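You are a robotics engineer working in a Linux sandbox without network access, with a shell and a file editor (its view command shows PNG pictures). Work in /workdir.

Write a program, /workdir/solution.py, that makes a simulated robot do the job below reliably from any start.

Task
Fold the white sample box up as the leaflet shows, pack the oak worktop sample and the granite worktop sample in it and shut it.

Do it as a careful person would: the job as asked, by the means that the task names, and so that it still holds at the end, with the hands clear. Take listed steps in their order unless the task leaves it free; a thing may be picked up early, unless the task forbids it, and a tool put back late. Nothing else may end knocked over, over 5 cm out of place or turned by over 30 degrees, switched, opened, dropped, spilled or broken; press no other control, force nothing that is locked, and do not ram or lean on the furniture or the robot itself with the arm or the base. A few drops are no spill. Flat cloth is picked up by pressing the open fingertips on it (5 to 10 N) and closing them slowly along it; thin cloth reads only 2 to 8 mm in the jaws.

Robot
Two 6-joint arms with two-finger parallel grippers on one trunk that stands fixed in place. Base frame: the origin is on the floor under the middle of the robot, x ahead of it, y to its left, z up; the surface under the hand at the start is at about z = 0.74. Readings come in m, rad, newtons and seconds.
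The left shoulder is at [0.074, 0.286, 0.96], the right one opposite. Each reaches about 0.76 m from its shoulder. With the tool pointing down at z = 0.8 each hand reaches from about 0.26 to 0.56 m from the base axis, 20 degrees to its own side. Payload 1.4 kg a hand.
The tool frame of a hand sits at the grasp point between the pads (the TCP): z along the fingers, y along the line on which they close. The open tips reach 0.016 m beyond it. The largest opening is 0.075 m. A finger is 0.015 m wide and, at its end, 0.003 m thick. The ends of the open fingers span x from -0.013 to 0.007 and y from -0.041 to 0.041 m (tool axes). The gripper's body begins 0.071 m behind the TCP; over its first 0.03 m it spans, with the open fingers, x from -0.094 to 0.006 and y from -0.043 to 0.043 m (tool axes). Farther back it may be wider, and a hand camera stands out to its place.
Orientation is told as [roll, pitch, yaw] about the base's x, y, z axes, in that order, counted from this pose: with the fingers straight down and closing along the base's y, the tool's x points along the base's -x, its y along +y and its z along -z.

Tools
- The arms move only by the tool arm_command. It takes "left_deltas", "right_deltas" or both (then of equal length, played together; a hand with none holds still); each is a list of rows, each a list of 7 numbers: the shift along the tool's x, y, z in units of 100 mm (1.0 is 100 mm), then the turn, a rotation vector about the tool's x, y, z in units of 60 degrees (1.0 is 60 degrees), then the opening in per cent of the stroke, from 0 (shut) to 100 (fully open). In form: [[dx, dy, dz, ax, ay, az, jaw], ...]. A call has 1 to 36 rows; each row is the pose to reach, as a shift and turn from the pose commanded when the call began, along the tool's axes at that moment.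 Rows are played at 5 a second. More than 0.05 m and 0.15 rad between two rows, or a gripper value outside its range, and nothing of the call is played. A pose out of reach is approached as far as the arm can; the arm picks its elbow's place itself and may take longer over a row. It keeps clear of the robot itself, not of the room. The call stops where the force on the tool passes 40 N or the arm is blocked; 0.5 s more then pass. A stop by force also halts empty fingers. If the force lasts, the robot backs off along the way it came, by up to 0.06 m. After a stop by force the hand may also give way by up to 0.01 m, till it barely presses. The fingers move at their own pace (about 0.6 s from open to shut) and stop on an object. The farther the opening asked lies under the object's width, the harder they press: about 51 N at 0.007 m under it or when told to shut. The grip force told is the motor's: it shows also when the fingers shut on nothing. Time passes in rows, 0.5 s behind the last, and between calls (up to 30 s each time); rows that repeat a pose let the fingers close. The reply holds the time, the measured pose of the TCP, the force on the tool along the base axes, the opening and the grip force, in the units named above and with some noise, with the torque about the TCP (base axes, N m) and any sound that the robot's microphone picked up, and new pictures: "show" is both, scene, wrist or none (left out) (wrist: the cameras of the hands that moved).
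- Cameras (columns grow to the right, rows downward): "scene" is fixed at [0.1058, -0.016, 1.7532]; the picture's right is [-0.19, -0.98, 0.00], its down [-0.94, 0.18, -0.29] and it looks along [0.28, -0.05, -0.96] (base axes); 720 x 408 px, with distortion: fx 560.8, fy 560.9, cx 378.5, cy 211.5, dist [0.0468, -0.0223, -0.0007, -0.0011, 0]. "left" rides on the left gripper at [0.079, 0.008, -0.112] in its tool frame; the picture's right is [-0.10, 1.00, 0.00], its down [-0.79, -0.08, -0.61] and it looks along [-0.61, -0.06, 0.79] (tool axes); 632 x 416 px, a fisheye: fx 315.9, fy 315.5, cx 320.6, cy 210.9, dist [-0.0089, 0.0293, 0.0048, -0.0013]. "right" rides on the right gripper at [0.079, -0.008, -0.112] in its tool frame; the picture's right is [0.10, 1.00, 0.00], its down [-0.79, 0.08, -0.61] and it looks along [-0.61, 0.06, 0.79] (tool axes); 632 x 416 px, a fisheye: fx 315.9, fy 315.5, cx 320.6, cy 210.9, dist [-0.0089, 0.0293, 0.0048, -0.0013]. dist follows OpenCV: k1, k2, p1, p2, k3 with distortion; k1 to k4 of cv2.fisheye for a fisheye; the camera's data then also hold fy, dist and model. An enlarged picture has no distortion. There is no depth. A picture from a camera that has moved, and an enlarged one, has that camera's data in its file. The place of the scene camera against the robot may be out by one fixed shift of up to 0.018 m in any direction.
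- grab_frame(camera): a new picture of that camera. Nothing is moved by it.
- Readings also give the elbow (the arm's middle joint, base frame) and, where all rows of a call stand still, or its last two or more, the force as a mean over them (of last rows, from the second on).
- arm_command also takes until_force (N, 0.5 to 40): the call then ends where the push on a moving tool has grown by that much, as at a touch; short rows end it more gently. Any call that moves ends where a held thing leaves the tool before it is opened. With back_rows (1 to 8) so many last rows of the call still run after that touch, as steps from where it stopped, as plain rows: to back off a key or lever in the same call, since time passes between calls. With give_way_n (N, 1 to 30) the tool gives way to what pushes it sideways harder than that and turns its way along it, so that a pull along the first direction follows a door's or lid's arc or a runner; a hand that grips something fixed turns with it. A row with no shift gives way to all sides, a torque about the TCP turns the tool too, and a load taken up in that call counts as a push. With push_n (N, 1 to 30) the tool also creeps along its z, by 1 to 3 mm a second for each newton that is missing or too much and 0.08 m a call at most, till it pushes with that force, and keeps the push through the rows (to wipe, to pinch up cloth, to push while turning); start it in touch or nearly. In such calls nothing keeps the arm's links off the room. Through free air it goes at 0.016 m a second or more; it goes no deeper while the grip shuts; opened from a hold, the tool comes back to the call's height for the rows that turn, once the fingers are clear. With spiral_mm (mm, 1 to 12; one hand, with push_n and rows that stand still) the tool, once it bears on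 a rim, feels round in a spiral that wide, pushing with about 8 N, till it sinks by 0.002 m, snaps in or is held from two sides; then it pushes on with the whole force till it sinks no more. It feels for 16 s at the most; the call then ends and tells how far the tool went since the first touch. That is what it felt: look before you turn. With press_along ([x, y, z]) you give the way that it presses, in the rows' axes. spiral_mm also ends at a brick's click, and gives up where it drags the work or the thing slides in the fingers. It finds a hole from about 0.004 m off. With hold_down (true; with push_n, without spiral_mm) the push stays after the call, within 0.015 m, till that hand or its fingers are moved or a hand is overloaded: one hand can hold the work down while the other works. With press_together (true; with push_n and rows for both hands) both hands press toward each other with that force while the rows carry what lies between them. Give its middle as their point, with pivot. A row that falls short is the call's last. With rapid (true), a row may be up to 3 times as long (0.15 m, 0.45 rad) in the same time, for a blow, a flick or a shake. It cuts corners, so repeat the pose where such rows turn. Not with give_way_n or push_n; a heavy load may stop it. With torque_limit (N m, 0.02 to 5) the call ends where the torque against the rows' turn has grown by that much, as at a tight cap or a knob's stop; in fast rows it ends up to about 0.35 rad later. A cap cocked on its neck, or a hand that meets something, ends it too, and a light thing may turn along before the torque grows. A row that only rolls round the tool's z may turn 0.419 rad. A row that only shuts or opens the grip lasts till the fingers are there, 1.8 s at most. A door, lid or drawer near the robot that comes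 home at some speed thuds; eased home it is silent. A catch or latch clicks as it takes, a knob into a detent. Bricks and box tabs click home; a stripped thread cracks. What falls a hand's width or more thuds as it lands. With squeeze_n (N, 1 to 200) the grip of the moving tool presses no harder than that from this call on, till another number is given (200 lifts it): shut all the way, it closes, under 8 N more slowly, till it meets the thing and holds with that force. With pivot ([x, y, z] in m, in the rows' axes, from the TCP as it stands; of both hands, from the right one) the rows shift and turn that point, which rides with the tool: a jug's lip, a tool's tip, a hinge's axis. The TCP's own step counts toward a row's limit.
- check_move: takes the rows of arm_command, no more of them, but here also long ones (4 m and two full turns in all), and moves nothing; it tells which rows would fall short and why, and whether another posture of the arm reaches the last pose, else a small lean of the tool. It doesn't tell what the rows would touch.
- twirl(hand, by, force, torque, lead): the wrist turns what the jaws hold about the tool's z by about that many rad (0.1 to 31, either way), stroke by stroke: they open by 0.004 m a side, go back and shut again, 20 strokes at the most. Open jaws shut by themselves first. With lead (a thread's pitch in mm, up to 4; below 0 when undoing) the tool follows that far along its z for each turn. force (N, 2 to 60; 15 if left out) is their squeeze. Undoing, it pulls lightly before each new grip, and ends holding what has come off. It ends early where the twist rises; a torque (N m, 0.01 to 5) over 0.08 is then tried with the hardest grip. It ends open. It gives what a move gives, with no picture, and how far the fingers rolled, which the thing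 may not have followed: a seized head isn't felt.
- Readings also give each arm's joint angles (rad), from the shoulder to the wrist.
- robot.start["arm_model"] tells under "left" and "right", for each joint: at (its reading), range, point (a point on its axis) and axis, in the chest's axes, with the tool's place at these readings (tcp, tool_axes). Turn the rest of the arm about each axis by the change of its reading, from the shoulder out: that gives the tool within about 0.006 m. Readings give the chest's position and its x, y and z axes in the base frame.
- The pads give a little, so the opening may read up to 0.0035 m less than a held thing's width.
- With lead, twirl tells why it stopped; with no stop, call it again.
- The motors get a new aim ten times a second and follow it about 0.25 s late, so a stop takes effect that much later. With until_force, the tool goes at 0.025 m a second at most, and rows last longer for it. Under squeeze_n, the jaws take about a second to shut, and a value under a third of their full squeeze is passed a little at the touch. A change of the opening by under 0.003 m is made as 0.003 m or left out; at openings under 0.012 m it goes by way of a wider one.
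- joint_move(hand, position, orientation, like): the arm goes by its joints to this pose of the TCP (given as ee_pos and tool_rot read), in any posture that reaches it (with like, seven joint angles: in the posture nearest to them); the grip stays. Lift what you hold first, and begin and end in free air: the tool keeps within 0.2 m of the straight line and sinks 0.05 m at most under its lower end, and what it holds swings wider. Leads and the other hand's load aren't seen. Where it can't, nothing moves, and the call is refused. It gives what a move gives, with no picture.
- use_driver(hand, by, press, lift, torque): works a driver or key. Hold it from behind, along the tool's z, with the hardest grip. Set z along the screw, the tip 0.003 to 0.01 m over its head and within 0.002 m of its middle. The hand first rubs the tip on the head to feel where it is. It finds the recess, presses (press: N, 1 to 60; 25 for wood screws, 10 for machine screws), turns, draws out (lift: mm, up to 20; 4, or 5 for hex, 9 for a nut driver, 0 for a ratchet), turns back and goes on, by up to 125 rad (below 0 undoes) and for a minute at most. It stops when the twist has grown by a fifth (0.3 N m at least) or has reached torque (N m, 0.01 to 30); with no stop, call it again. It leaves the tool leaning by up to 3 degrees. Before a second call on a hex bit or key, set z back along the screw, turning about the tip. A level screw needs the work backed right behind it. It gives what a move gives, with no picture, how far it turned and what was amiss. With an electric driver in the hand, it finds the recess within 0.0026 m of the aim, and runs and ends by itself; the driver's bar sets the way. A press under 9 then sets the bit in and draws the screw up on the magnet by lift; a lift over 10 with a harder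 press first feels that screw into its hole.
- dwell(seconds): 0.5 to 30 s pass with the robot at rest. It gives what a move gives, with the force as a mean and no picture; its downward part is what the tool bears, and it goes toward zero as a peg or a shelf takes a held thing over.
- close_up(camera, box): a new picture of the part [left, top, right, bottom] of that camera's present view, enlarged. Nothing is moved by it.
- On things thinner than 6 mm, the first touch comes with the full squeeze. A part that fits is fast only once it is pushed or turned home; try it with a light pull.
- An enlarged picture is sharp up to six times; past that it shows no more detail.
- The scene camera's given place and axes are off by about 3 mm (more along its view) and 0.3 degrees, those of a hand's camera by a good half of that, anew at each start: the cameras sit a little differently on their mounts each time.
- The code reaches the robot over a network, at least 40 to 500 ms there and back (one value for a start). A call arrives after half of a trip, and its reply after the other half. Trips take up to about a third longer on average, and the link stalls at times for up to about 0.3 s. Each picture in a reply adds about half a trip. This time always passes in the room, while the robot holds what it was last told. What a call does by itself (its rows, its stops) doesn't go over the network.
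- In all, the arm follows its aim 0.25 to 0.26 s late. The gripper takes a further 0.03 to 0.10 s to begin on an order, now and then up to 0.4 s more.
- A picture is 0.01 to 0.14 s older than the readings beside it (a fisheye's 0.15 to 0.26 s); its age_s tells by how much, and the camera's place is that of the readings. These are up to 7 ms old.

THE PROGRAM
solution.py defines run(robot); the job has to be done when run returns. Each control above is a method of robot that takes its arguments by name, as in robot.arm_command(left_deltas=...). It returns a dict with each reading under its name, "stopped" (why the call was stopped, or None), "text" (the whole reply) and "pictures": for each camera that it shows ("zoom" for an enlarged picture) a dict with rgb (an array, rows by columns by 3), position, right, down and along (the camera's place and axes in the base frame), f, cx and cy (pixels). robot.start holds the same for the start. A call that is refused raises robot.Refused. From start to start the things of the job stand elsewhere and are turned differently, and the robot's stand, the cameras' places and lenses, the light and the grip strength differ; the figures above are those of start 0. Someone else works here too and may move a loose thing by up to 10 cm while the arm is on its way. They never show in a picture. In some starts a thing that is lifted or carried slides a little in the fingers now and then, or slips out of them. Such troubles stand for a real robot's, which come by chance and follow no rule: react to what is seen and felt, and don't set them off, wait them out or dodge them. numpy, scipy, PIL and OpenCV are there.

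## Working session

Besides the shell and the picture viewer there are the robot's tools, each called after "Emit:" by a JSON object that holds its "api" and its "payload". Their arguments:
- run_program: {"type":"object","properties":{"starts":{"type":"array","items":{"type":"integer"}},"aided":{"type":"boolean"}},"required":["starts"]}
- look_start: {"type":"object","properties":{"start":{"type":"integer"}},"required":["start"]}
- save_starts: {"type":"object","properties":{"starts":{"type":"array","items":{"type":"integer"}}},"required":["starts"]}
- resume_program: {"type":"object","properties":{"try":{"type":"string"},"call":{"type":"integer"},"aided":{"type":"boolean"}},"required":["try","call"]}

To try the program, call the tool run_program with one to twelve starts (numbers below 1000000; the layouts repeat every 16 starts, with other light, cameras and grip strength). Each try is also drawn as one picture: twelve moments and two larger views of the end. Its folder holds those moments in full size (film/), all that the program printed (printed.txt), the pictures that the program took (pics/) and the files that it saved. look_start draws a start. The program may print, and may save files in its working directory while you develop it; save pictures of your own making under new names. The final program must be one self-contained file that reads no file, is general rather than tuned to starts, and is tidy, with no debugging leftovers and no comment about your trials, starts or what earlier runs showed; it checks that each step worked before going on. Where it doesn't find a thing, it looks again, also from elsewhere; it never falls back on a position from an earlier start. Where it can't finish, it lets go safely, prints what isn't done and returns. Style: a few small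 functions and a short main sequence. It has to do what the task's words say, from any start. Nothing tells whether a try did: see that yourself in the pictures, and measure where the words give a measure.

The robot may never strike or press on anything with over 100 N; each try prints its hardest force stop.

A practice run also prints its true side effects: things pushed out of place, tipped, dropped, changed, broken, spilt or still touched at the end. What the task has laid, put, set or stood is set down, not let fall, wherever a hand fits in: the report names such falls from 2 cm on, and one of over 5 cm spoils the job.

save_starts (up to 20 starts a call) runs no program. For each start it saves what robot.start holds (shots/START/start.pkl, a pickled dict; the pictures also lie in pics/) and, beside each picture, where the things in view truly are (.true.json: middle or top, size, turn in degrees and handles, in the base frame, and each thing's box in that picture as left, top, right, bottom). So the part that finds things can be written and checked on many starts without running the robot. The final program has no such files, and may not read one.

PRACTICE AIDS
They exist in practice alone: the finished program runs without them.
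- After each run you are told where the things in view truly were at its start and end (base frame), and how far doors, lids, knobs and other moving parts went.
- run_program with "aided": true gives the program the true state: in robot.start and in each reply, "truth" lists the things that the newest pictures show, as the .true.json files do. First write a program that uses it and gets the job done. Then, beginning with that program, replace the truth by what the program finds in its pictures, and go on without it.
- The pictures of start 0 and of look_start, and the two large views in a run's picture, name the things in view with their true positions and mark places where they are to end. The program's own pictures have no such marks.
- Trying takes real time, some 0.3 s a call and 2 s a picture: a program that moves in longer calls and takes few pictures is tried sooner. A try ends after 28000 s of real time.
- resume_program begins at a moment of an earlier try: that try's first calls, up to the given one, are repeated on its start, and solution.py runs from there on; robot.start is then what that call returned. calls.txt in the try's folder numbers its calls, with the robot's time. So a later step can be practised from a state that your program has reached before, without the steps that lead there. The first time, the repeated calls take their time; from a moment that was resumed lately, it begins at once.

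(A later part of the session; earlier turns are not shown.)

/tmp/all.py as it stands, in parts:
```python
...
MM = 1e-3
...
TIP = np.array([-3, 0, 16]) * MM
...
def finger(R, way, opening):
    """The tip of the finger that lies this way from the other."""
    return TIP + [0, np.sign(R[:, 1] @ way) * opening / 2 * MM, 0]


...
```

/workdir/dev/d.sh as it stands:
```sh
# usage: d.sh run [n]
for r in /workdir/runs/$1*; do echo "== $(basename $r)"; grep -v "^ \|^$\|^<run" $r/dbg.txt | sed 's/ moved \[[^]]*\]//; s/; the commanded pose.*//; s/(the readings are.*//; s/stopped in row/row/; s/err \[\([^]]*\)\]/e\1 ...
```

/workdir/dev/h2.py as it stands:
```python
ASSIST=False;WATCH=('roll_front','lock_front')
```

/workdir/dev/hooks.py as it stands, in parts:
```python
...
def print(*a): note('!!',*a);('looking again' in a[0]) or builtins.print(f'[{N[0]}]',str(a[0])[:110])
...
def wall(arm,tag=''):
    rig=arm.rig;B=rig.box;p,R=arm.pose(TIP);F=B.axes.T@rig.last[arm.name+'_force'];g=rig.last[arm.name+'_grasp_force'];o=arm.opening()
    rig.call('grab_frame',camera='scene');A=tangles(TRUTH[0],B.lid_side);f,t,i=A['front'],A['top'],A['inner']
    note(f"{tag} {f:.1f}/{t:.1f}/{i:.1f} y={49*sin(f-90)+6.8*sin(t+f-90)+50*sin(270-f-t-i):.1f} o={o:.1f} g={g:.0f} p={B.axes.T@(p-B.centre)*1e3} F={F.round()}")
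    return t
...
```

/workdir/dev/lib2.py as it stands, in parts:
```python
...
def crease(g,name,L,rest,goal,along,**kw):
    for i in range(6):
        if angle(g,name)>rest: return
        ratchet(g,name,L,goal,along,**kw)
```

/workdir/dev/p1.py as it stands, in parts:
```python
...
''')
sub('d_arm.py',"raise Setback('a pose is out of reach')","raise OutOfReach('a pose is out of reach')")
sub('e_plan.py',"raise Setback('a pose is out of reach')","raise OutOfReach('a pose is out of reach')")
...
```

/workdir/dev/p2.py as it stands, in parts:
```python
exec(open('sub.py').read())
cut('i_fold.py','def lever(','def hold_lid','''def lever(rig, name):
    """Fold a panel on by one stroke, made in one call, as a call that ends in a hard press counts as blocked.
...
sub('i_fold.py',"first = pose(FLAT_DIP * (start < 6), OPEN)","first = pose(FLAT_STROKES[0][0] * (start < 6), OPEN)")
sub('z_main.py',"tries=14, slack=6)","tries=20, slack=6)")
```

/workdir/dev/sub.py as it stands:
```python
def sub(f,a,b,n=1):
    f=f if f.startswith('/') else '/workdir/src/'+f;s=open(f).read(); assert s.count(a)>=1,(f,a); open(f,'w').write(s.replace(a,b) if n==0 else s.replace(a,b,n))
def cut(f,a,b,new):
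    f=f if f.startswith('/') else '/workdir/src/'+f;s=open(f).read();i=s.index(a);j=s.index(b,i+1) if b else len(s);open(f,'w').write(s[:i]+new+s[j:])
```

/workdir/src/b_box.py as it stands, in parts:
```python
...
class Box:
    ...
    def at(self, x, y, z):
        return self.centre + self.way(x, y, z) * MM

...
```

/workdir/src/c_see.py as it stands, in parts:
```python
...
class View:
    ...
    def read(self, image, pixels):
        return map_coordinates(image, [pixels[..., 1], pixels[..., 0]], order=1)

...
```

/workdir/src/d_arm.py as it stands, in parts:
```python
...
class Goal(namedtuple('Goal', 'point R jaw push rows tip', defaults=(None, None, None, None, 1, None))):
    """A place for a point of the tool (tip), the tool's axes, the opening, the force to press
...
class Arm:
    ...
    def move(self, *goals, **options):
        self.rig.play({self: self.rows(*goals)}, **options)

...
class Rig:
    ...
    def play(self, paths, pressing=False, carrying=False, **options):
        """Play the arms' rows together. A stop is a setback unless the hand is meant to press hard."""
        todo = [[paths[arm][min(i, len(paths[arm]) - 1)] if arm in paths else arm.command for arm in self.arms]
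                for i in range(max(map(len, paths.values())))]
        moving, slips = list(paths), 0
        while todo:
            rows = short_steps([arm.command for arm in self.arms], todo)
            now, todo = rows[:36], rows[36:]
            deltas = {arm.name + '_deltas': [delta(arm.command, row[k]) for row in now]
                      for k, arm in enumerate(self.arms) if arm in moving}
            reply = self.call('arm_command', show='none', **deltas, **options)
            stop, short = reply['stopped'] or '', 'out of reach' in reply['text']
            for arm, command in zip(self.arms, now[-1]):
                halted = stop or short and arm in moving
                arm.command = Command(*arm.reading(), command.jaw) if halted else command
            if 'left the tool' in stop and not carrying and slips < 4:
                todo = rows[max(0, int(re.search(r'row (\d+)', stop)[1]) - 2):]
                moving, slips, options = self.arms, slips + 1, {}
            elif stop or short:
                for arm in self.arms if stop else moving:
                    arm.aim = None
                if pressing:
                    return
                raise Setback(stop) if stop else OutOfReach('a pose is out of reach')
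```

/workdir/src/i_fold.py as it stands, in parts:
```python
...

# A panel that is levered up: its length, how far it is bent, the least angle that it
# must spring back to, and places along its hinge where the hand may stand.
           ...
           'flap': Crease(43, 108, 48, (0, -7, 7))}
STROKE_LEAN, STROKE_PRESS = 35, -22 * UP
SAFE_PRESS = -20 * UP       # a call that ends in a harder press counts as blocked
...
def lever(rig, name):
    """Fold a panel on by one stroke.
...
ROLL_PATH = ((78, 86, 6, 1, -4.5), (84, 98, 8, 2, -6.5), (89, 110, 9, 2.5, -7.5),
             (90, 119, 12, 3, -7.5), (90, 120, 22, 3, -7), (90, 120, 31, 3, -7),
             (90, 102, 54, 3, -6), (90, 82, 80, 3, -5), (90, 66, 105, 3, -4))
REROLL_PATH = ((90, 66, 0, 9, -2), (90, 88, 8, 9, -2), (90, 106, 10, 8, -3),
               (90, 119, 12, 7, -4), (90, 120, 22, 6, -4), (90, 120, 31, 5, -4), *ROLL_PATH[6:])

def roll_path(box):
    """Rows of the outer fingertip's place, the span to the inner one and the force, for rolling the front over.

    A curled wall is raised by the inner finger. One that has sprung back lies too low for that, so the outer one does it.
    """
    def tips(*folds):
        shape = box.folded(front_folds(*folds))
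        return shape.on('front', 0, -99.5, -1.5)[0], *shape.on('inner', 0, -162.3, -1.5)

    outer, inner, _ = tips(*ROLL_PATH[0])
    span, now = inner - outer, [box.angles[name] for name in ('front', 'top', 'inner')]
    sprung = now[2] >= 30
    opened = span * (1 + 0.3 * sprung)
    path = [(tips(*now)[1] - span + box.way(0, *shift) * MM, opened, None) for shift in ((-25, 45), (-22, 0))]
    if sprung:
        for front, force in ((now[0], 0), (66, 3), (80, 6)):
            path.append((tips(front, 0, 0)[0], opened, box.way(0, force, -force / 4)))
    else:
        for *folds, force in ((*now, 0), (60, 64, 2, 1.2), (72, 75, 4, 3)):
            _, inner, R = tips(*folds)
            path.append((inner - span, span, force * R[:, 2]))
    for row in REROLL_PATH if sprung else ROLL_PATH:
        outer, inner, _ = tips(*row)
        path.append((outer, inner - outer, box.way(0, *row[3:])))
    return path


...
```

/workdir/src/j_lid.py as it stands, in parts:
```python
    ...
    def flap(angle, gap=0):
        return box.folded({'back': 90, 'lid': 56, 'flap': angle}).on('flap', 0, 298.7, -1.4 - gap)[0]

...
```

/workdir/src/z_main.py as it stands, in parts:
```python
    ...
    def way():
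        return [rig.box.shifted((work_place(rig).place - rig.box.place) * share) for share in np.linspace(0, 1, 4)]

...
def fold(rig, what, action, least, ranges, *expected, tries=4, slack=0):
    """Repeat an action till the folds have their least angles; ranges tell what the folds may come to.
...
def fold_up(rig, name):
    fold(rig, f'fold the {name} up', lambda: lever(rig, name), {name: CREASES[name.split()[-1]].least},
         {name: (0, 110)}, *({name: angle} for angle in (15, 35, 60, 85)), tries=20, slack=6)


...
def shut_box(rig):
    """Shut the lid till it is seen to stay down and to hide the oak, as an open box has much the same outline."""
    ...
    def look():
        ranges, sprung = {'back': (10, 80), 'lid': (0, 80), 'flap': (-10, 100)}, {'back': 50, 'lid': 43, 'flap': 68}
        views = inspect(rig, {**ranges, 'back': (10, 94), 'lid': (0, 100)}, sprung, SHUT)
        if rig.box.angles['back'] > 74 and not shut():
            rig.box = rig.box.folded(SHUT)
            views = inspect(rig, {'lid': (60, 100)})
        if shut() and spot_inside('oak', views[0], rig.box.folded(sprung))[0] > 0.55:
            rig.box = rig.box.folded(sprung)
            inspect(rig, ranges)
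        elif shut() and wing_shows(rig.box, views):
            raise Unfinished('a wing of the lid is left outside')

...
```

```bash
cd /workdir; d=$(ls -t runs | head -1); echo $d; cut -c1-150 runs/$d/dbg.txt | grep -v -E "align|plan" | head -44
```

```text
169_start156
[311]    hold r [ -5.4 220.    0.7] aim [  0. 215.   3.] F [ 0.   0.3 16.6] o 0.0
[312]    peek  err [-16.5   2.5] 1.2 nfe=88.5 ffe=86.6
[315]    roll_front l [ -1.9 -75.4  21.9] aim [ -0.  -78.   24.4] F [-1.2 -5.6  2.5] o 55.0
[316]    peek  err [-17.    0.4] 0.8 front=90.5 nfe=90.0 ffe=91.5 back=1.2
[317]    roll_front l [ -0.5 -68.5  20.3] aim [ -0.  -78.   24.4] F [-3.1 -6.9  1.5] o 31.6
[318]    peek  err [-18.    7.4] 0.8 inner=72.2 top=70.6
[319] STOP stopped in row 5 (left hand): the held thing left the tool; the commanded pose is now the  ['move', 'play', 'play']
[320]    roll_front l [ -0.7 -70.3  19.9] aim [ -0.  -78.   24.4] F [-3.  -7.7  2.5] o 22.2
[321]    peek  err [-18.    8.4] 0.8 inner=83.2 top=78.2
[322]    roll_front l [ -0.8 -69.   17.9] aim [ -0.  -78.   24.4] F [ 1.8 -0.  -0.2] o 14.8
[323]    peek  err [-18.    8.4] 0.8 inner=98.7 top=71.9 ffe=89.9
[324]    drive_tabs l [ -0.6 -68.2  17.9] aim [ -0.  -73.5  23. ] F [1.4 2.4 0.5] o 9.0
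[325]    peek  err [-18.    8.4] 1.8 inner=105.9 top=74.4 lid=2.3 back=-3.1
[326]    drive_tabs l [ -4.7 -69.2  10.6] aim [ -0.  -73.5  11. ] F [-0.7  1.6 28.5] o 9.0
[327]    peek  err [-18.    8.4] 1.8 inner=101.6 top=78.8
[328]    drive_tabs l [ -6.4 -68.2  24.8] aim [ -7.4 -69.4  26.6] F [ 0.1 -0.8  0.8] o 16.8
[329]    peek  err [-18.    8.4] 1.8 inner=99.2 top=79.9 back=-1.3
[330] ['heard: click, click']
[330]    drive_tabs l [  2.1 -68.5  21.7] aim [ -0.  -73.5  23. ] F [-0.1  0.5 -0.8] o 9.4
[331]    peek  err [-18.    8.4] 1.8 
[332]    drive_tabs l [ -1.8 -67.8  -1.4] aim [ -0.  -73.5  11. ] F [ 0.9  1.5 21.9] o 9.4
[333]    peek  err [-18.    8.4] 1.8 inner=96.1 top=84.4
[334]    drive_tabs l [ -2.2 -68.   18. ] aim [ -4.7 -68.   14.6] F [ 0.6 -0.5  4.9] o 17.2
[335]    peek  err [-18.    8.4] 1.8 
[336]    drive_tabs l [ -3.2 -63.5  50.7] aim [ -1.8 -64.8  54. ] F [-1.8  0.3  8. ] o 0.0
[337]    peek  err [-18.    8.4] 1.8 
[338]    drive_tabs l [ -7.7 -63.9  46.4] aim [ -1.8 -64.8  54. ] F [ 1.1  1.5 22. ] o 0.0
[339]    peek  err [-18.    8.4] 1.8 top=88.2 inner=90.9
[340]    lift_off l [ -7.6 -61.1 130.9] aim [ -9.2 -61.6 132.4] F [ 0.3  0.7 -1.8] o 0.0
[341]    peek  err [-18.    8.4] 1.8 
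[342]    lift_off r [ -2.7 223.5  84.9] aim [ -2.5 221.7  87.2] F [-1.1 -1.  -3.6] o 0.0
[343]    peek  err [-18.    8.4] 1.8 
[347] see front=90/89 top=68/89* inner=66/90* moved [ 1.4 -6.  -0. ] err [-16.6   2.4] 1.7 0.93 0.98
[347] !! done
[347] real 80
```

```bash
cd /workdir/dev; cat > t1.py <<'E'
exec(open('sub.py').read())
sub('i_fold.py','''REROLL_PATH = ((90, 66, 0, 9, -2), (90, 88, 8, 9, -2), (90, 106, 10, 8, -3),
               (90, 119, 12, 7, -4), (90, 120, 22, 6, -4), (90, 120, 31, 5, -4), *ROLL_PATH[6:])''',
'''REROLL_PATH = ((90, 66, 0, 7.5, -2), (90, 88, 8, 7, -2), (90, 106, 10, 6, -3),
               (90, 119, 12, 5, -4), (90, 120, 22, 5, -4), (90, 120, 31, 4, -4), *ROLL_PATH[6:])''')
sub('i_fold.py','''    A curled wall is raised by the inner finger. One that has sprung back lies too low for that, so the outer one does it.''',
'''    The inner finger raises a curled wall. One that has sprung back lies too low for that, so the outer one raises it.''')
sub('d_arm.py','''        """Play the arms' rows together. A stop is a setback unless the hand is meant to press hard."""
''','''        """Play the arms' rows together. A stop is a setback unless the hand is meant to press hard.

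        The rows go on where card has only slid in the fingers, and once after a jolt to the hand that holds still.
        """
''')
sub('d_arm.py','''            if 'left the tool' in stop and not carrying and slips < 4:
''','''            jolted = not slips and any(f'({arm.name} hand)' in stop for arm in self.arms if arm not in paths)
            if not carrying and (jolted or 'left the tool' in stop and slips < 4):
''')
E
python3 t1.py; cd ..; grep -n "raise_back\|oak\|granite" runs/168_start140/dbg.txt | tail -2 | cut -c1-100; sh dev/d.sh 168_start140 62 150
```

```text
188:[482] oak [420. 456. 135.] err [-23.   5.] 0
191:[491] granite [ 288. -444.   84.] err [-5. -1.] 0
== 168_start140
[437] plan plan_stroke right (np.float64(28.47934059250685), 0, 0, 1) 1.97
[439] align lever r [ 0.7 2.6 -0. ] [-0.4 -0.3 -0.5 0.3 -0. 0.1] e-16.5 2.3 1.3
[444] see flap=31/35* e-16.9 -0.2 1.3 0.96 0.86
[444] plan plan_stroke right (np.float64(33.11914577276598), 0, 0, 1) 1.98
[446] align lever r [0.5 2.6 0. ] [-0.3 -0.3 0.1 0.2 0.1 0.1] e-16.3 2.5 1.3
[451] see flap=101/54* e-16.8 -0.6 1.4 0.96 0.82
[454] see flap=103/54* nw=89/92 fw=87/83* e-16.4 0. 1.4 0.96 0.82
[454] plan lift_lid right ('near wing', (-113, 238), (1, 0), -50, -1) 1.66
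[455] plan hold left ((0, 10, 3), 45, 0, 0) 1.56
[457] align hold l [ 0. 5.3 -0.6] [-0. 0.4 -0.1 -0.3 -0.1 -0. ] e-16.4 5.3 0.8
[460] align take r [-0.9 -3.3 1.7] [-0.6 -0.4 -0.3 -0.4 -0.7 0. ] e-18.3 4. 2.5
[467] see back=17/17 lid=2/-0 flap=103/54* fw=87/83* e-16. 0.5 1.6 0.81 0.80
[467] plan plan_push right (20, 0) 1.91
[468] plan hold left ((0, 10, 3), 45, 0, 0) 1.73
[470] align hold l [-0.1 5. -0.4] [ 0.1 0.6 -0.2 -0.4 -0. 0.1] e-16.1 5.5 1.2
[479] see back=36/36 lid=1/0 flap=102/54* fw=88/83* e-16.1 0.6 1.3 0.78 0.79
[479] plan plan_carry left y([ 0.4, 0. , 265.3]), height=0.0028, cost=0), 180, 0, 0) 1.87
[482] oak [420. 456. 135.] e-23. 5. 0
[488] see flap=103/54* fw=87/83* e-16.5 1.6 1.8 0.80 0.90
[488] plan plan_carry right y([ 0.3, 0. , 265.8]), height=0.0028, cost=0), 0, 180, 0) 1.53
[491] granite [ 288. -444. 84.] e-5. -1. 0
[498] see flap=102/54* e-13.1 -1.1 1.4 0.82 0.77
[498] plan plan_push right (20, 0) 1.93
[499] plan hold left ((0, -74, 52), 50, 0, 270) 1.92
[501] align hold l [-2.1 1.3 -0.6] [ 0. 0.4 0.2 -0.2 -0.4 -0. ] e-15.2 0.2 0.9
[513] !! shut the lid: the lid did not come down; looking again
[523] see back=53/51 lid=43/45 flap=37/27* nw=83/88* e-15.4 4.9 1.7 0.63 0.63
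[523] plan slide_box left ('far side', (122, -30), (-1, 0), -30, 1) 1.3
[525] align take l [ 0.8 -0.9 -0. ] [-0.5 0.5 -2.1 0. -0.3 -0. ] e-14.5 4. 1.7
[531] see flap=37/27* e-15.5 5.7 1.7 0.72 0.86
[531] plan plan_push right (20, 90) 1.92
[531] plan hold left ((0, -74, 52), 50, 0, 270) 1.96
[533] align hold l [ 1.6 -3.1 -0.3] [ 0.2 -0.5 -0.6 -0. -0.4 -0.1] e-13.9 2.5 1.4
[552] see back=55/61* lid=66/58* flap=-5/3* e-13.6 2.4 0.5 0.78 0.94
[552] plan plan_push right (20, 90) 1.93
[552] plan hold left ((0, -74, 52), 50, 0, 270) 1.96
[554] align hold l [-3.2 0. 0.4] [-0.4 -0. 0.2 0. -0.1 0.1] e-15.8 2.4 0.9
[578] see back=51/52 lid=58/56 flap=3/8* e-18.7 5.8 0.9 0.95
[578] plan slide_box left ('far side', (122, -30), (-1, 0), -30, 1) 1.19
[582] align take l [ 2.5 -3.5 -0. ] [-0.3 -0.3 -2.4 0.1 -0.3 0. ] e-16.2 2.3 0.9
[588] see flap=4/8* e-15.9 4.9 1.3 0.70 0.84
[588] plan plan_push right (20, 90) 1.93
[588] plan hold left ((0, -74, 52), 50, 0, 270) 1.96
[590] align hold l [-0.7 -3.8 0.2] [-0.7 -0.1 0.8 0. -0.2 0.1] e-16.5 1.1 1.5
[611] see back=46/45 lid=46/49 flap=8/7 nw=83/88* fw=88/84* e-15.3 3. 1.1 0.67
[611] plan slide_box left ('near side', (-122, -30), (1, 0), 15, 1) 1.52
[613] align take l [-2.7 1. 0.6] [ 0.4 0.5 0.4 -0.6 -0.2 0.1] e-18. 4.1 1.7
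[619] see e-15.6 6.6 1.3 0.74 0.93
[619] plan plan_push right (20, 90) 1.92
[619] plan hold left ((0, -74, 52), 50, 0, 270) 1.96
[621] align hold l [-0.7 -4.3 0. ] [-0.7 0.2 0.7 -0. -0.1 0.2] e-16.3 2.3 1.3
[642] see back=44/44 lid=47/48 flap=5/6 e-14.9 3.6 1.7 0.75
[642] plan slide_box left ('near side', (-122, -30), (1, 0), 15, 1) 1.52
[644] align take l [-3.7 -0.7 0.2] [-0.1 0.4 1.1 -0.6 -0.3 0.2] e-18.7 2.9 1.8
[650] see e-14.6 7.1 1.2 0.84 0.91
[650] plan plan_push right (20, 90) 1.92
[650] plan hold left ((0, -74, 52), 50, 0, 270) 1.96
[652] align hold l [-1.1 -4.5 0. ] [-0.5 0.3 0.6 0. -0.1 0.2] e-15.7 2.6 1.2
[674] see back=45/45 lid=48/49 flap=6/5 nw=84/88* fw=85/81* e-15.8 4. 1.1 0.68
[674] !! END could not shut the lid
[674] ['shut_box', 'ensure']
[674] real 2102
```

```bash
cd /workdir; cat src/j_lid.py
```

```text
# ------------------------------------------------------------------- the lid

def hold_floor(rig, busy):
    park(rig.lid_arm)
    hold(rig.front_arm, [(0, 10, 3), (0, -10, 3)], 14, -1, (45, 38, 52), busy)


def lift_lid(rig, goal=60):
    """Lift the flat lid by a wing, far enough for the fingers to get under it afterwards."""
    arm, rest = rig.lid_arm, 0.6 * (goal - 22)
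    shapes = [rig.box.folded({'back': angle}) for angle in (*np.linspace(0, goal, 5), rest)]
    option = choose(option for name, s in (('near wing', -1), ('far wing', 1)) for option in grip_options(
        arm, shapes, name, [(113 * s, 238)], (-s, 0), [skew * s for skew in (35, 50, 20, 60)],
        lambda skew, flip: abs(abs(skew) - 40) / 100))
    hold_floor(rig, sweep(option))
    pose = take(option, {}, 34)
    there = [pose({'back': angle}).but(push=rig.box.way(0, -sin(angle), cos(angle)))
             for angle in np.linspace(0, goal, 9)[1:]]
    back = [pose({'back': angle}) for angle in np.linspace(goal, rest, 5)[1:]]
    arm.move(*there, there[-1].but(push=1.3 * there[-1].push, rows=3), *back, *letting_go(back[-1], 30))
    lift_off(rig.front_arm)


def push_goal(box, back, lid, heading, spin, gap=0):
    """The pose in which the shut fingertips push the lid from behind, or wait a gap short of it."""
    point, axes = box.folded({'back': back, 'lid': lid}).on('lid', 0, 247.7, -1.4 - gap)
    lean, way = np.interp(back + lid, (40, 90, 180), (72, 62, 30)), box.way(sin(heading), -cos(heading), 0)
    R = frame(way * sin(lean) - UP * cos(lean), box.way(-cos(heading), -sin(heading), 0))
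    R = R @ about(UP, spin * box.lid_side)
    return Goal(point, R, 0, 2 * axes[:, 2] * (gap == 0), 3, leading(R, axes[:, 2]))


def plan_push(rig, path):
    clouds = [obstacles(rig, {'back': back, 'lid': lid}) for back, lid in path]
    return choose(Option(rig.lid_arm, choice, abs(choice[0] - 20) / 100,
                         [(push_goal(rig.box, *folds, *choice), points) for folds, points in zip(path, clouds)])
                  for choice in itertools.product((20, 0, 35), (0, 90, 180, 270)))


def push_lid(rig, option, path):
    """Push the lid through pairs of angles of the back and the lid."""
    arm = option.arm
    travel(arm, push_goal(rig.box, *path[0], *option.choice, 15).moved(rig.box.way(0, 0.06, 0)))
    goals = [push_goal(rig.box, *folds, *option.choice) for folds in path[1:]]
    arm.move(push_goal(rig.box, *path[0], *option.choice, 15), *goals, goals[-1].but(rows=2))


def raise_back(rig):
    """Push the back wall upright against the ears, and ease it off again."""
    path = [(rig.box.angles['back'], rig.box.angles['lid']), (50, 0), (70, 0), (91, 8)]
    option = plan_push(rig, path)
    hold_floor(rig, sweep(option))
    push_lid(rig, option, path)
    clear = push_goal(rig.box, 36, 0, *option.choice, 10)
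    option.arm.move(push_goal(rig.box, 70, 0, *option.choice).but(push=None), clear,
                    clear.moved(rig.box.way(0, 0.05, 0)))
    lift_off(rig.front_arm)


def fork_goal(arm, lid, force=0, reach=60, rise=0, opening=None):
    """The pose with one fingertip on the lid and the other behind the back wall, which it keeps upright."""
    box = arm.rig.box
    point, axes = box.folded({'back': 90, 'lid': lid}).on('lid', 0, 125.7 + reach, -1.4)
    span = point - box.at(0, 78.6, 38 + rise)
    opening = min(OPEN, opening or np.linalg.norm(span) / MM)
    across = box.way(1, 0, 0) * np.sign(box.way(1, 0, 0) @ arm.aim.R[:, 0])
    z = np.cross(across, span)
    R = frame(-np.sign(z[2]) * z, across)
    return Goal(point, R, opening, 2.5 * axes[:, 2] - box.way(0, force, 0), 4, finger(R, span, opening))


def straddle_back(arm):
    """Open the fingers on the half-shut lid so that one of them gets behind the back wall."""
    arm.move(fork_goal(arm, 50, 0, 100, 48, 20))
    for reach in (56, 48, 40):
        arm.move(fork_goal(arm, 54, 0, reach, 34, OPEN), Goal(rows=2), fork_goal(arm, 56, 0, reach, 8, OPEN),
                 fork_goal(arm, 56, opening=OPEN), fork_goal(arm, 56))
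        if arm.pose(finger(arm.aim.R, -UP, arm.opening()))[0][2] < TABLE + 0.048:
            return
    raise Setback('the finger did not get behind the back wall')


def tuck_flap(pusher, guide):
    """Bring the lid down with one hand while the other steers its flap in behind the front wall."""
    box = pusher.rig.box

    def flap(angle, gap=0):
        return box.folded({'back': 90, 'lid': 56, 'flap': angle}).on('flap', 0, 298.7, -1.4 - gap)[0]

    start = box.angles['flap']
    near = flap(start, 12)
    guide.move(Goal(box.at(0, -78, 54), rows=3, tip=TIP), Goal(box.at(0, -115, 70)),
               Goal(near - box.way(0, 0.03, 0)), Goal(near))
    stages = [(56, flap(start), 0), (56, flap((start + 90) / 2), 1.5), (56, flap(90), 3),
              (56, flap(104), 4), (64, box.at(0, -54, 80), 4), (72, box.at(0, -56, 67), 4),
              (80, box.at(0, -58, 59), 4), (85, box.at(0, -62, 58), 3), (86, box.at(0, -76, 60), 0)]
    for part in (stages[:4], *([stage] for stage in stages[4:])):
        pusher.rig.play({
            pusher: pusher.rows(*(fork_goal(pusher, lid, force) for lid, _, force in part)),
            guide: guide.rows(*(Goal(point, push=box.way(0, force, 0), rows=4) for _, point, force in part))})
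    if pusher.pose(pusher.aim.tip)[0][2] > TABLE + 0.066:
        raise Setback('the lid did not come down')


def hold_front(arm, busy):
    """Press on the narrow top of the front wall, aiming further in if the fingers slip off it."""
    for y in (-74, -70, -66):
        hold(arm, [(0, y, 52)], 10, -1, (50,), busy, spins=(90, 270))
        if arm.pose(arm.aim.tip)[0][2] > TABLE + 0.044:
            return
        lift_off(arm)
    raise Setback('the fingers slipped off the front wall')


def shut_lid(rig):
    """Push the lid over, tuck its flap in and press it home."""
    pusher, guide, angles = rig.lid_arm, rig.front_arm, rig.box.angles
    lid = min(angles['lid'], 42)
    path = [(angles['back'], angles['lid'])] + [(back, lid) for back in (50, 70, 90) if back > angles['back']]
    path += [(90, (lid + 42) / 2), (90, 42)]
    option = plan_push(rig, path)
    park(pusher)
    hold_front(guide, sweep(option))
    push_lid(rig, option, path)
    straddle_back(pusher)
    tuck_flap(pusher, guide)
    box = rig.box
    guide.move(Goal(box.at(0, -110, 75)), Goal(box.at(0, -90, 100)), Goal(box.at(0, -50, 88)),
               Goal(box.at(0, -50, 72), rows=3), Goal(box.at(0, -52, 52), push=-4 * UP, rows=6),
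               Goal(push=-12 * UP, rows=4))
    start = pusher.relax()
    pusher.move(start.moved(box.way(0, 5, 10) * MM).but(jaw=OPEN), start.up(0.06))
    start = guide.relax()
    guide.move(start.but(rows=6), start.up(0.01).but(rows=6), start.up(0.08))
```

```bash
cd /workdir; sed -n '/^def inspect/,/^def /p' src/g_watch.py | head -40; sed -n '/^def best_fit/,/^def /p' src/*.py | head -24; grep -h "see.*flap=" runs/16[58]_start*/dbg.txt | grep -o "flap=[-0-9]*/[-0-9]*" | sort | uniq -c | awk -F'[=/ ]+' '{d=$4-$5; if (d>8||d<-8) print $0}' | tr '\n' ' '
```

```text
def inspect(rig, ranges, *expected):
    """Measure the box's place and the named folds with both cameras, beginning from the folds known and expected.

    Returns the pictures, the nearer one first.
    """
    shapes = [rig.box.folded(angles) for angles in ({}, *expected)]
    chosen = np.isin(SURFACE_PANEL, [NAMES.index(name) for name in ranges or ['floor']])
    spot = (2 * shapes[-1].surface()[chosen].mean(0) + rig.box.centre) / 3
    arm = min(rig.arms, key=lambda arm: parked(arm) - 0.1 * arm.side * np.sign(spot[1]))
    park(arm.other)
    views = [face(arm, spot, 0.32, np.roll(HEADINGS, -2 * rig.sidelong)), arm.other.look()]
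    rig.box = best_fit(shapes, views, ranges) or search(rig, ranges, shapes)
    return views


def best_fit(guesses, views, ranges):
    """The guess that fits the pictures best, fitted, or None if the first picture bears out none.

    A guess that lay far off is tried again from the place found, as its folds may have gone astray on the way.
    """
    fits = []
    for guess in guesses:
        if len(support(guess, views[0])) > 40:
            for _ in range(3):
                box = fit(guess, views, ranges)
                if agreement(box, views[0]) > 0.65:
                    fits.append((evidence(box, views), box))
                if (abs(box.place - guess.place) < (0.01, 0.01, 3)).all():
                    break
                guess = Box(*box.place, guess.angles)
    return max(fits, key=lambda pair: pair[0])[1] if fits else None


def wing_shows(box, views):
      1 flap=101/54       2 flap=102/54       3 flap=103/54       1 flap=32/41       1 flap=34/43       2 flap=37/27       1 flap=52/85       1 flap=54/85       2 flap=56/85       2 flap=57/85       4 flap=58/85       3 flap=59/85       2 flap=60/85       1 flap=64/86       2 flap=66/85       1 flap=72/85 
```

```bash
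cd /workdir; sed -n '/^def fit(/,/^def evidence/p' src/c_see.py | head -70; grep -h "see flap=" runs/16[58]_start*/dbg.txt | grep -o "see flap=[-0-9]*/[-0-9]*" | awk -F/ '{print $2}' | sort -n | uniq -c | tr '\n' ' ' | tr -s ' '
```

```text
 1 4 1 6 1 8 1 18 1 19 1 20 2 21 2 22 5 23 4 24 3 25 2 26 1 27 2 34 2 35 1 36 1 38 1 39 1 40 3 41 1 42 1 43 3 44 2 45 1 46 1 47 3 49 3 50 2 51 4 52 2 53 10 54 7 55 8 56 1 57 4 58 2 59 
```

```bash
cd /workdir; grep -n "^def " src/c_see.py src/g_watch.py | cut -c1-110; sed -n '/^def fit(/,/^def /p' src/*.py | head -48
```

```text
src/c_see.py:57:def visible_edges(box, view):
src/c_see.py:92:def support(box, view):
src/c_see.py:98:def evidence(box, views):
src/c_see.py:102:def slide(box, view):
src/c_see.py:116:def match_edges(box, view, reach):
src/c_see.py:129:def refine(box, views, loose=(), freedom=1.0, doubt=(3 * MM, 0.012), reaches=(5, 3, 2, 2)):
src/c_see.py:163:def unfold(box, views, ranges):
src/c_see.py:176:def ground(view, height=0.0):
src/c_see.py:189:def ramp(value, low, high):
src/c_see.py:193:def matches(feature, seen, silhouette, yaws):
src/c_see.py:204:def box_silhouette(box, eye, yaw):
src/c_see.py:216:def locate(box, view, yaws):
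src/c_see.py:230:def sample_silhouette(yaw):
src/c_see.py:235:def spot_sample(name, view, allowed, box):
src/c_see.py:250:def table_side(view, side, box):
src/c_see.py:258:def table_limits(views, box):
src/g_watch.py:3:def fit(box, views, ranges, freedom=1.0):
src/g_watch.py:17:def align(arm, steady=False):
src/g_watch.py:36:def best_fit(guesses, views, ranges):
src/g_watch.py:54:def wing_shows(box, views):
src/g_watch.py:63:def search(rig, ranges, shapes):
src/g_watch.py:75:def inspect(rig, ranges, *expected):
def fit(box, views, ranges, freedom=1.0):
    """Fit the box, lying about as given, to the pictures, and search the named folds through their ranges."""
    fullest = max(views, key=lambda view: len(support(box, view)))
    for view in views:
        view.correct(np.zeros(6))
    box = box.shifted(slide(box, fullest))
    if ranges:
        box = unfold(refine(box, views, freedom=freedom, reaches=(5, 3))[0], views, ranges)
    held = LOCKED if box.angles['inner'] > 80 else ()
    loose = [(name, 6 if name in ranges else 3) for name in NAMES[1:]
             if name in ranges or name not in held and max(box.angles[name], box.angles[PANELS[name].parent]) > 3]
    return refine(box, views, loose, freedom)[0]


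def align(arm, steady=False):
```

```bash
cd /workdir; sed -n 163,174p src/c_see.py; sed -n 63,73p src/g_watch.py; cat > dev/t1.py <<'E'
exec(open('sub.py').read())
sub('z_main.py','''    fold(rig, f'fold the {name} up', lambda: lever(rig, name), {name: CREASES[name.split()[-1]].least},
         {name: (0, 110)}, *({name: angle} for angle in (15, 35, 60, 85)), tries=20, slack=6)
''','''    crease = CREASES[name.split()[-1]]
    fold(rig, f'fold the {name} up', lambda: lever(rig, name), {name: crease.least}, {name: (0, crease.most)},
         *({name: angle} for angle in (15, 35, 60, 85) if angle < crease.most), tries=20, slack=6)
''')
cut('i_fold.py','# A panel that is levered up','STROKE_LEAN, STROKE','''# A panel that is levered up: its length, how far it is bent, the least angle that it must
# spring back to and the most that it can, and places along its hinge where the hand may stand.
Crease = namedtuple('Crease', 'length goal least most stands')
CREASES = {'side': Crease(50, 155, 44, 110, (0, -25, 25, -50, 50)), 'wing': Crease(42, 170, 86, 110, (213, 200, 226)),
           'flap': Crease(43, 108, 48, 70, (0, -7, 7))}
''')
sub('z_main.py',"'lid': (0, 80), 'flap': (-10, 100)}, {'back': 50, 'lid': 43, 'flap': 68}","'lid': (0, 80), 'flap': (-10, 72)}, {'back': 50, 'lid': 43, 'flap': 56}")
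sub('j_lid.py','''    start = box.angles['flap']
    near = flap(start, 12)
    guide.move(Goal(box.at(0, -78, 54), rows=3, tip=TIP), Goal(box.at(0, -115, 70)),
               Goal(near - box.way(0, 0.03, 0)), Goal(near))
''','''    start = min(box.angles['flap'], 60)
    near = flap(start - 20, 12)
    guide.move(Goal(box.at(0, -78, 54), rows=3, tip=TIP), Goal(box.at(0, -120, 70)),
               Goal(near + box.way(0, -55, 10) * MM), Goal(near))
''')
E
cd dev; python3 t1.py; grep -n "Crease(\|crease\[" ../src/*.py | cut -c1-80
cat > h3.py <<'E'
FROM=('168_start140',531);ASSIST=False;WATCH=('tuck_flap',)
def main(rig):
    shut_box(rig);print('done')
E
sh mk.sh h3.py
```

```text
def unfold(box, views, ranges):
    """Try the folds through their ranges, one after another, for the best evidence."""
    for name in list(ranges) * min(len(ranges), 2):
        trials = [box.folded({name: angle}) for angle in np.arange(ranges[name][0], ranges[name][1] + 1, 2.0)]
        box = max(trials, key=lambda trial: evidence(trial, views))
    return box


CELL = 4 * MM
PLAN = np.stack(np.meshgrid(np.arange(0.06, 0.86, CELL), np.arange(-0.72, 0.72, CELL), indexing='ij'), -1)
Ground = namedtuple('Ground', 'seen paler brighter grain')

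def search(rig, ranges, shapes):
    """Look for the box all over the table."""
    for (x, y), arm in itertools.product(LOOKOUTS[:3], rig.arms):
        park(arm.other)
        view = face(arm, np.array([x, y, TABLE]), 0.45)
        yaws = rig.box.place[2] + np.arange(-45, 46, 3)
        box = best_fit([guess for shape in shapes for guess in locate(shape, view, yaws)[:2]], [view], ranges)
        if box and box.place[0] < rig.leaflet[0]:
            return box
    raise Unfinished('the box was lost from sight')

../src/i_fold.py:6:CREASES = {'side': Crease(50, 155, 44, 110, (0, -25, 25, -50,
../src/i_fold.py:7:           'flap': Crease(43, 108, 48, 70, (0, -7, 7))}
../src/i_fold.py:21:    length, goal = crease[:2]
```

Emit:
{"api": "resume_program", "payload": {"try": "168_start140", "call": 531, "aided": true}}

```text
start 140: the program ran to its end; ended at 2518 s after 255 calls; force stops 0; side effects: none; picture: runs/170_start140/film.png
truly, at the start (base frame, m): white sample box middle [0.372, -0.007, 0.741], turned 157.0 degrees; oak worktop sample middle [0.372, 0.215, 0.75], turned -11.0 degrees; white sample box inside top [0.371, -0.009, 0.743], turned 157.0 degrees; granite worktop sample middle [0.293, -0.443, 0.75], turned 84.0 degrees; white sample box lid middle [0.296, -0.19, 0.741], turned to 0.0 degrees (shut 90.0, open 0.0); white sample box left lid wing middle [0.388, -0.231, 0.741], turned to 0.0 degrees (shut 90.0, open 0.0); white sample box lid flap middle [0.261, -0.274, 0.741], turned to 0.0 degrees (shut 90.0, open 0.0); white sample box back wall middle [0.333, -0.101, 0.741], turned to -0.0 degrees (shut 90.0, open 0.0); white sample box left back ear middle [0.436, -0.143, 0.741], turned to 0.0 degrees (shut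 90.0, open 0.0); white sample box right lid wing middle [0.202, -0.154, 0.741], turned to 0.0 degrees (shut 90.0, open 0.0); white sample box right side middle [0.269, 0.035, 0.741], turned to 0.0 degrees (shut 90.0, open 0.0); white sample box right front ear middle [0.309, 0.13, 0.741], turned to -0.0 degrees (shut 90.0, open 0.0); white sample box right back ear middle [0.231, -0.058, 0.741], turned to 0.0 degrees (shut 90.0, open 0.0); white sample box front wall middle [0.411, 0.086, 0.741], turned to -0.0 degrees (shut 90.0, open 0.0); white sample box wall top middle [0.422, 0.112, 0.741], turned to -0.0 degrees (shut 90.0, open 0.0); white sample box inner wall middle [0.432, 0.137, 0.741], turned to 0.0 degrees (shut 90.0, open 0.0)
truly, at the end (base frame, m): white sample box middle [0.377, 0.117, 0.741], turned -173.0 degrees; oak worktop sample middle [0.411, 0.098, 0.753], turned -82.0 degrees; white sample box inside top [0.378, 0.115, 0.743], turned -173.0 degrees; granite worktop sample middle [0.339, 0.088, 0.753], turned 95.0 degrees; white sample box lid flap middle [0.39, 0.023, 0.939], turned to 5.0 degrees (shut 90.0, open 0.0); white sample box right lid wing middle [0.305, 0.021, 0.849], turned to 83.4 degrees (shut 90.0, open 0.0); white sample box lid middle [0.391, 0.013, 0.848], turned to 49.4 degrees (shut 90.0, open 0.0); white sample box right side middle [0.291, 0.106, 0.766], turned to 89.5 degrees (shut 90.0, open 0.0); white sample box right back ear middle [0.328, 0.035, 0.766], turned to 87.1 degrees (shut 90.0, open 0.0); white sample box left lid wing middle [0.474, 0.042, 0.849], turned to 77.9 degrees (shut 90.0, open 0.0); white sample box wall top middle [0.368, 0.19, 0.791], turned to 89.6 degrees (shut 90.0, open 0.0);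 white sample box back wall middle [0.389, 0.024, 0.759], turned to 45.5 degrees (shut 90.0, open 0.0); white sample box inner wall middle [0.368, 0.186, 0.766], turned to 89.6 degrees (shut 90.0, open 0.0); white sample box front wall middle [0.367, 0.193, 0.766], turned to 89.4 degrees (shut 90.0, open 0.0); white sample box left back ear middle [0.446, 0.051, 0.766], turned to 87.3 degrees (shut 90.0, open 0.0); white sample box left side middle [0.464, 0.128, 0.766], turned to 89.1 degrees (shut 90.0, open 0.0)
truly, parts that move: white sample box lid turns from 90 (shut) to 0 (open) degrees: 0 at the start, -0.5 to 92.5 on the way, 49.4 at the end; white sample box left lid wing turns from 90 (shut) to 0 (open) degrees: 0 at the start, 0 to 89.4 on the way, 77.9 at the end; white sample box lid flap turns from 90 (shut) to 0 (open) degrees: 0 at the start, -30.3 to 136.4 on the way, 5 at the end; white sample box back wall turns from 90 (shut) to 0 (open) degrees: -0 at the start, -1.5 to 90.5 on the way, 45.5 at the end; white sample box left back ear turns from 90 (shut) to 0 (open) degrees: 0 at the start, -15.7 to 160.1 on the way, 87.3 at the end; white sample box right lid wing turns from 90 (shut) to 0 (open) degrees: 0 at the start, 0 to 91.9 on the way, 83.4 at the end; white sample box right side turns from 90 (shut) to 0 (open) degrees: 0 at the start, 0 to 141.7 on the way, 89.5 at the end; white sample box right front ear turns from 90 (shut) to 0 (open) degrees: -0 at the start, -19 to 160.4 on the way, 89.6 at the end
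[786] END could not shut the lid
```

```bash
cd /workdir; d=$(ls -t runs | head -1); echo $d; cut -c1-150 runs/$d/dbg.txt | grep -v -E "align|plan" | sed 's/  */ /g' | head -44
```

```text
170_start140
[539] tuck_flap l [ -0.4 -66.6 151.4] aim [ 0. -66.2 152.4] F [ 1.4 -1.7 0.3] o 0.0
[540] peek err [-16.5 2.5] 1.6 back=85.3 lid=71.5 nbe=89.2 fbe=89.3
[541] tuck_flap r [-2.1 28. 78.1] aim [ 0. 27.7 85.1] F [-1.5 4.2 -0.8] o 69.3
[541] tuck_flap l [ -1.8 -47.5 108.7] aim [ 0. -53.4 102.7] F [ 0.6 -3.4 3.5] o 0.0
[542] peek err [-16.5 2.5] 1.6 flap=31.8
[543] tuck_flap r [-2.4 24.9 69.6] aim [ 0. 23.4 78. ] F [-3.1 5.7 1.4] o 69.3
[543] tuck_flap l [ -0.8 -52.9 88.9] aim [ -0. -54. 80.] F [-1.3 -4.7 2.6] o 0.0
[544] peek err [-16.5 4.5] 1.6 lid=79.1
[545] tuck_flap r [-2.7 22.9 60.8] aim [ 0. 20.1 70.3] F [2. 4. 1.8] o 66.3
[545] tuck_flap l [ -0.4 -55.6 70.7] aim [ -0. -56. 67.] F [-1.5 -3.4 1.9] o 0.0
[546] peek err [-16.5 6.5] 1.6 lid=86.0
[547] tuck_flap r [-3.2 12.4 58.4] aim [ 0. 17.9 62.2] F [-3.1 4.3 1.4] o 66.3
[547] tuck_flap l [ -0.3 -49.6 65. ] aim [ 0. -58. 59.] F [-3.7 0.7 2.9] o 0.0
[548] peek err [-17.5 -1.5] 1.6 back=90.5 lid=84.1
[549] tuck_flap r [-1.8 11.1 55.7] aim [ 0. 17.1 57. ] F [-3.1 3.2 2.2] o 66.3
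[549] tuck_flap l [ -0.1 -54.6 64.1] aim [ 0. -62. 58.] F [-2.4 0.6 1.6] o 0.0
[550] peek err [-17.5 -1.5] 0.6 lid=86.2
[551] tuck_flap r [-0.5 14.2 55. ] aim [ 0. 16.9 56. ] F [-0.7 0.9 3.7] o 63.4
[551] tuck_flap l [ 1.5 -74.8 63. ] aim [ -0. -76. 60.] F [-2.3 0.8 -0.5] o 0.0
[552] peek err [-17.5 -2.5] 0.6 flap=29.0
[559] see back=57/62* lid=62/58* flap=5/3 moved [3.7 5.6 0.1] err [-13.8 3.1] 0.7 0.78 0.93
[567] tuck_flap l [ -0. -51.6 159.5] aim [ -0. -51.2 161.9] F [ 0.1 -0.1 -0.7] o 0.0
[568] peek err [-17.5 -55.7] -10.0 back=59.2 lid=61.2 fw=86.4
[569] tuck_flap r [-0.9 24.1 81.1] aim [-0. 27.7 85.1] F [-0.9 2.1 -1. ] o 69.0
[569] tuck_flap l [ -2.6 -44.4 107.2] aim [ -0. -53.4 102.7] F [ 0.9 -0.5 1.4] o 0.0
[570] peek err [-17.5 -55.7] -10.0 back=62.1
[571] tuck_flap r [-2.2 15.1 80.6] aim [-0. 23.4 78. ] F [-3. 3.3 3.6] o 69.0
[571] tuck_flap l [ -3.1 -45.8 85.1] aim [ 0. -54. 80.] F [ 0.1 -0.3 1.3] o 0.0
[572] peek err [-17.5 -62.7] -10.0 back=63.8 fbe=91.8
[573] tuck_flap r [-0.7 9.1 79.2] aim [ 0. 20.1 70.3] F [-2.9 3.4 4.7] o 66.0
[573] tuck_flap l [ -2.5 -47.2 74. ] aim [ 0. -56. 67.] F [-0.9 -0.3 3.8] o 0.0
[574] peek err [-18.5 -68.7] -9.0 fbe=93.0
[575] tuck_flap r [-0.9 5.5 77.9] aim [ 0. 17.9 62.2] F [-2.4 6. 7.7] o 66.0
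[575] tuck_flap l [ 1.7 -47.6 71.5] aim [ 0. -58. 59.] F [-1.8 -1.5 3.9] o 0.0
[576] peek err [-20.5 -72.7] -7.0 nbe=89.2 fbe=96.2
[577] tuck_flap r [-0.5 6.6 75.6] aim [-0. 17.1 57. ] F [-2.2 5.9 7.6] o 65.7
[577] tuck_flap l [ -0.3 -53.3 67.8] aim [ 0. -62. 58.] F [-3.7 0.3 3.7] o 0.0
[578] peek err [-20.5 -72.7] -7.0 nbe=92.2 fbe=100.3
[579] tuck_flap r [ 2.9 18.3 61.1] aim [ 0. 16.9 56. ] F [-2.1 2.6 5. ] o 65.7
[579] tuck_flap l [ 1.4 -75.7 64. ] aim [ -0. -76. 60.] F [-2.3 1.8 -0.5] o 0.0
[580] peek err [-20.5 -72.7] -7.0 fbe=97.9
[592] see back=51/53 lid=58/56 flap=7/7 moved [ 3.1 79.3 8.3] err [-18.4 5.6] 1.3 0.87
[602] see moved [12. 0.1 1.3] err [-16. 5.1] 1.3 0.74 0.85
[610] tuck_flap l [ -0.2 -52.8 158.6] aim [ -0. -52.5 161.5] F [ 0.4 -0. 0.8] o 0.0
```

```bash
cd /workdir/dev; cat > t1.py <<'E'
exec(open('sub.py').read())
sub('j_lid.py','''    start = min(box.angles['flap'], 60)
    near = flap(start - 20, 12)
    guide.move(Goal(box.at(0, -78, 54), rows=3, tip=TIP), Goal(box.at(0, -120, 70)),
               Goal(near + box.way(0, -55, 10) * MM), Goal(near))
''','''    start = box.angles['flap']
    near = flap(start, 12)
    guide.move(Goal(box.at(0, -78, 54), rows=3, tip=TIP), Goal(box.at(0, -115, 70)),
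               Goal(near - box.way(0, 0.03, 0)), Goal(near))
''')
E
python3 t1.py; cd ..; cat src/[a-z]_*.py > /tmp/clean.py; diff dev/good_167.py /tmp/clean.py | grep -c '^[<>]'; awk 'length>120{print FILENAME": "FNR}' src/*.py; grep -h -E "shut the lid|see back.*flap" runs/16[58]_start*/dbg.txt | grep -c '!!'; grep -l '!! shut the lid' runs/1[56]*_start*/dbg.txt | tr '\n' ' '
```

```text
55
3
runs/164_start64/dbg.txt runs/164_start68/dbg.txt runs/165_start92/dbg.txt runs/168_start140/dbg.txt 
```

View /workdir/runs/170_start140/film.png

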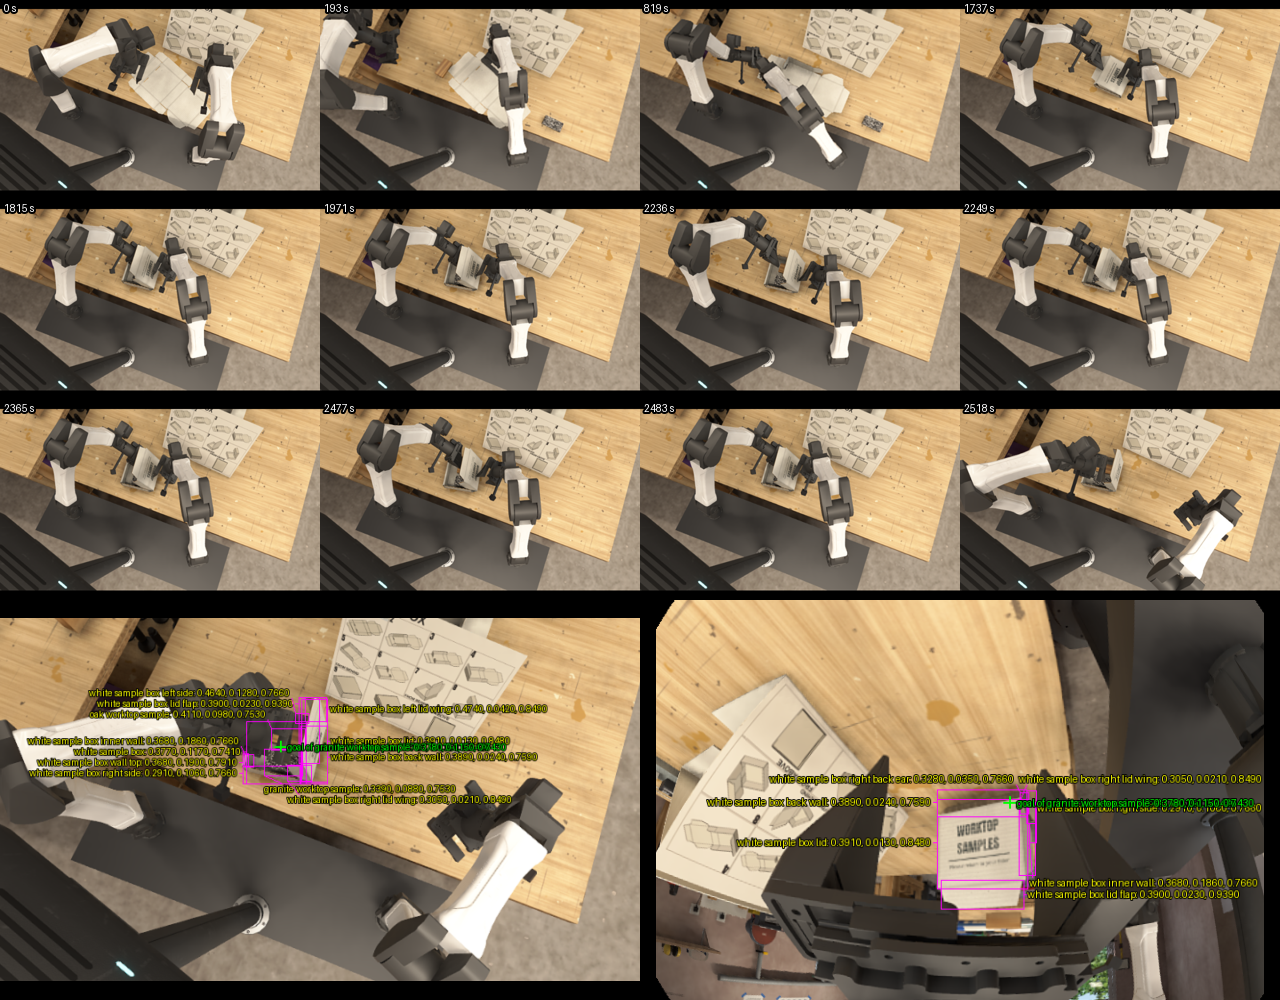

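```bash
cd /workdir; for d in 164_start64 164_start68 165_start92; do echo == $d; grep -B1 -A3 '!! shut the lid' runs/$d/dbg.txt | grep -v -E "plan|align" | sed 's/  */ /g' | cut -c1-130; tail -2 runs/$d/dbg.txt | head -1 | cut -c1-100; done; grep -c "see back=.*lid=.*flap=" runs/16[58]_start*/dbg.txt | awk -F: '{printf "%s ", $2}'; cat dev/dry.sh
```

```text
== 164_start64
[525] !! shut the lid: the lid did not come down; looking again
[535] see back=48/50 lid=39/39 flap=74/73 fw=71/41* moved [ 1.9 -20. 0.6] err [-18.6 -4.1] -0.1 0.50 0.46
[542] see fw=70/41* moved [ 0.2 6.3 -2.2] err [-20.3 -4.8] -0.8 0.89 0.52
[564] !! done
== 164_start68
[576] granite [388. -24. 102.] err [-7. 0.] 4
[579] !! shut the lid: a pose is out of reach; looking again
[585] see back=32/35 lid=4/-0 flap=46/52* moved [-1.7 0.8 -0.2] err [-13.1 -4.6] -1.0 0.89 0.68
[592] see lid=5/-0* flap=48/52* moved [-19. 1.8 -2.7] err [-10.3 -3.9] -0.5 0.76 0.81
[613] see back=83/88* lid=94/95 flap=61/85* nbe=85/89* moved [-0.7 -2.2 0.1] err [-11.4 -5.2] -0.9 0.87 0.89
[613] !! done
== 165_start92
[511] granite [308. 12. 84.] err [-19. -20.] 1
[514] !! shut the lid: a pose is out of reach; looking again
[520] see back=32/35 lid=3/0 flap=52/53 moved [-0.1 1.6 0.9] err [-15.2 0.8] 1.6 0.76 0.86
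[529] see moved [ 7.5 -3.8 0. ] err [-13.5 -2.8] 1.0 0.74 0.83
[551] see back=83/88* lid=95/95 flap=60/85* moved [1.7 2.1 0.7] err [-15.2 0. ] 1.3 0.88 0.99
[551] !! done
1 1 0 1 1 1 1 1 2 1 1 1 1 1 1 1 1 1 2 1 8 0 cd /workdir/dev; (python3 t2.py 'range(0,8)' > /tmp/a.txt &  python3 t2.py 'range(8,16)' > /tmp/b.txt; wait); cat /tmp/a.txt /tmp/b.txt | sed "s/'//g; s/oak>\[0.3[3-7], -*0.0[0-9]\], granite>\[0.4[0-9], -*0.0[0-9]\]//" | cut -c1-260
```

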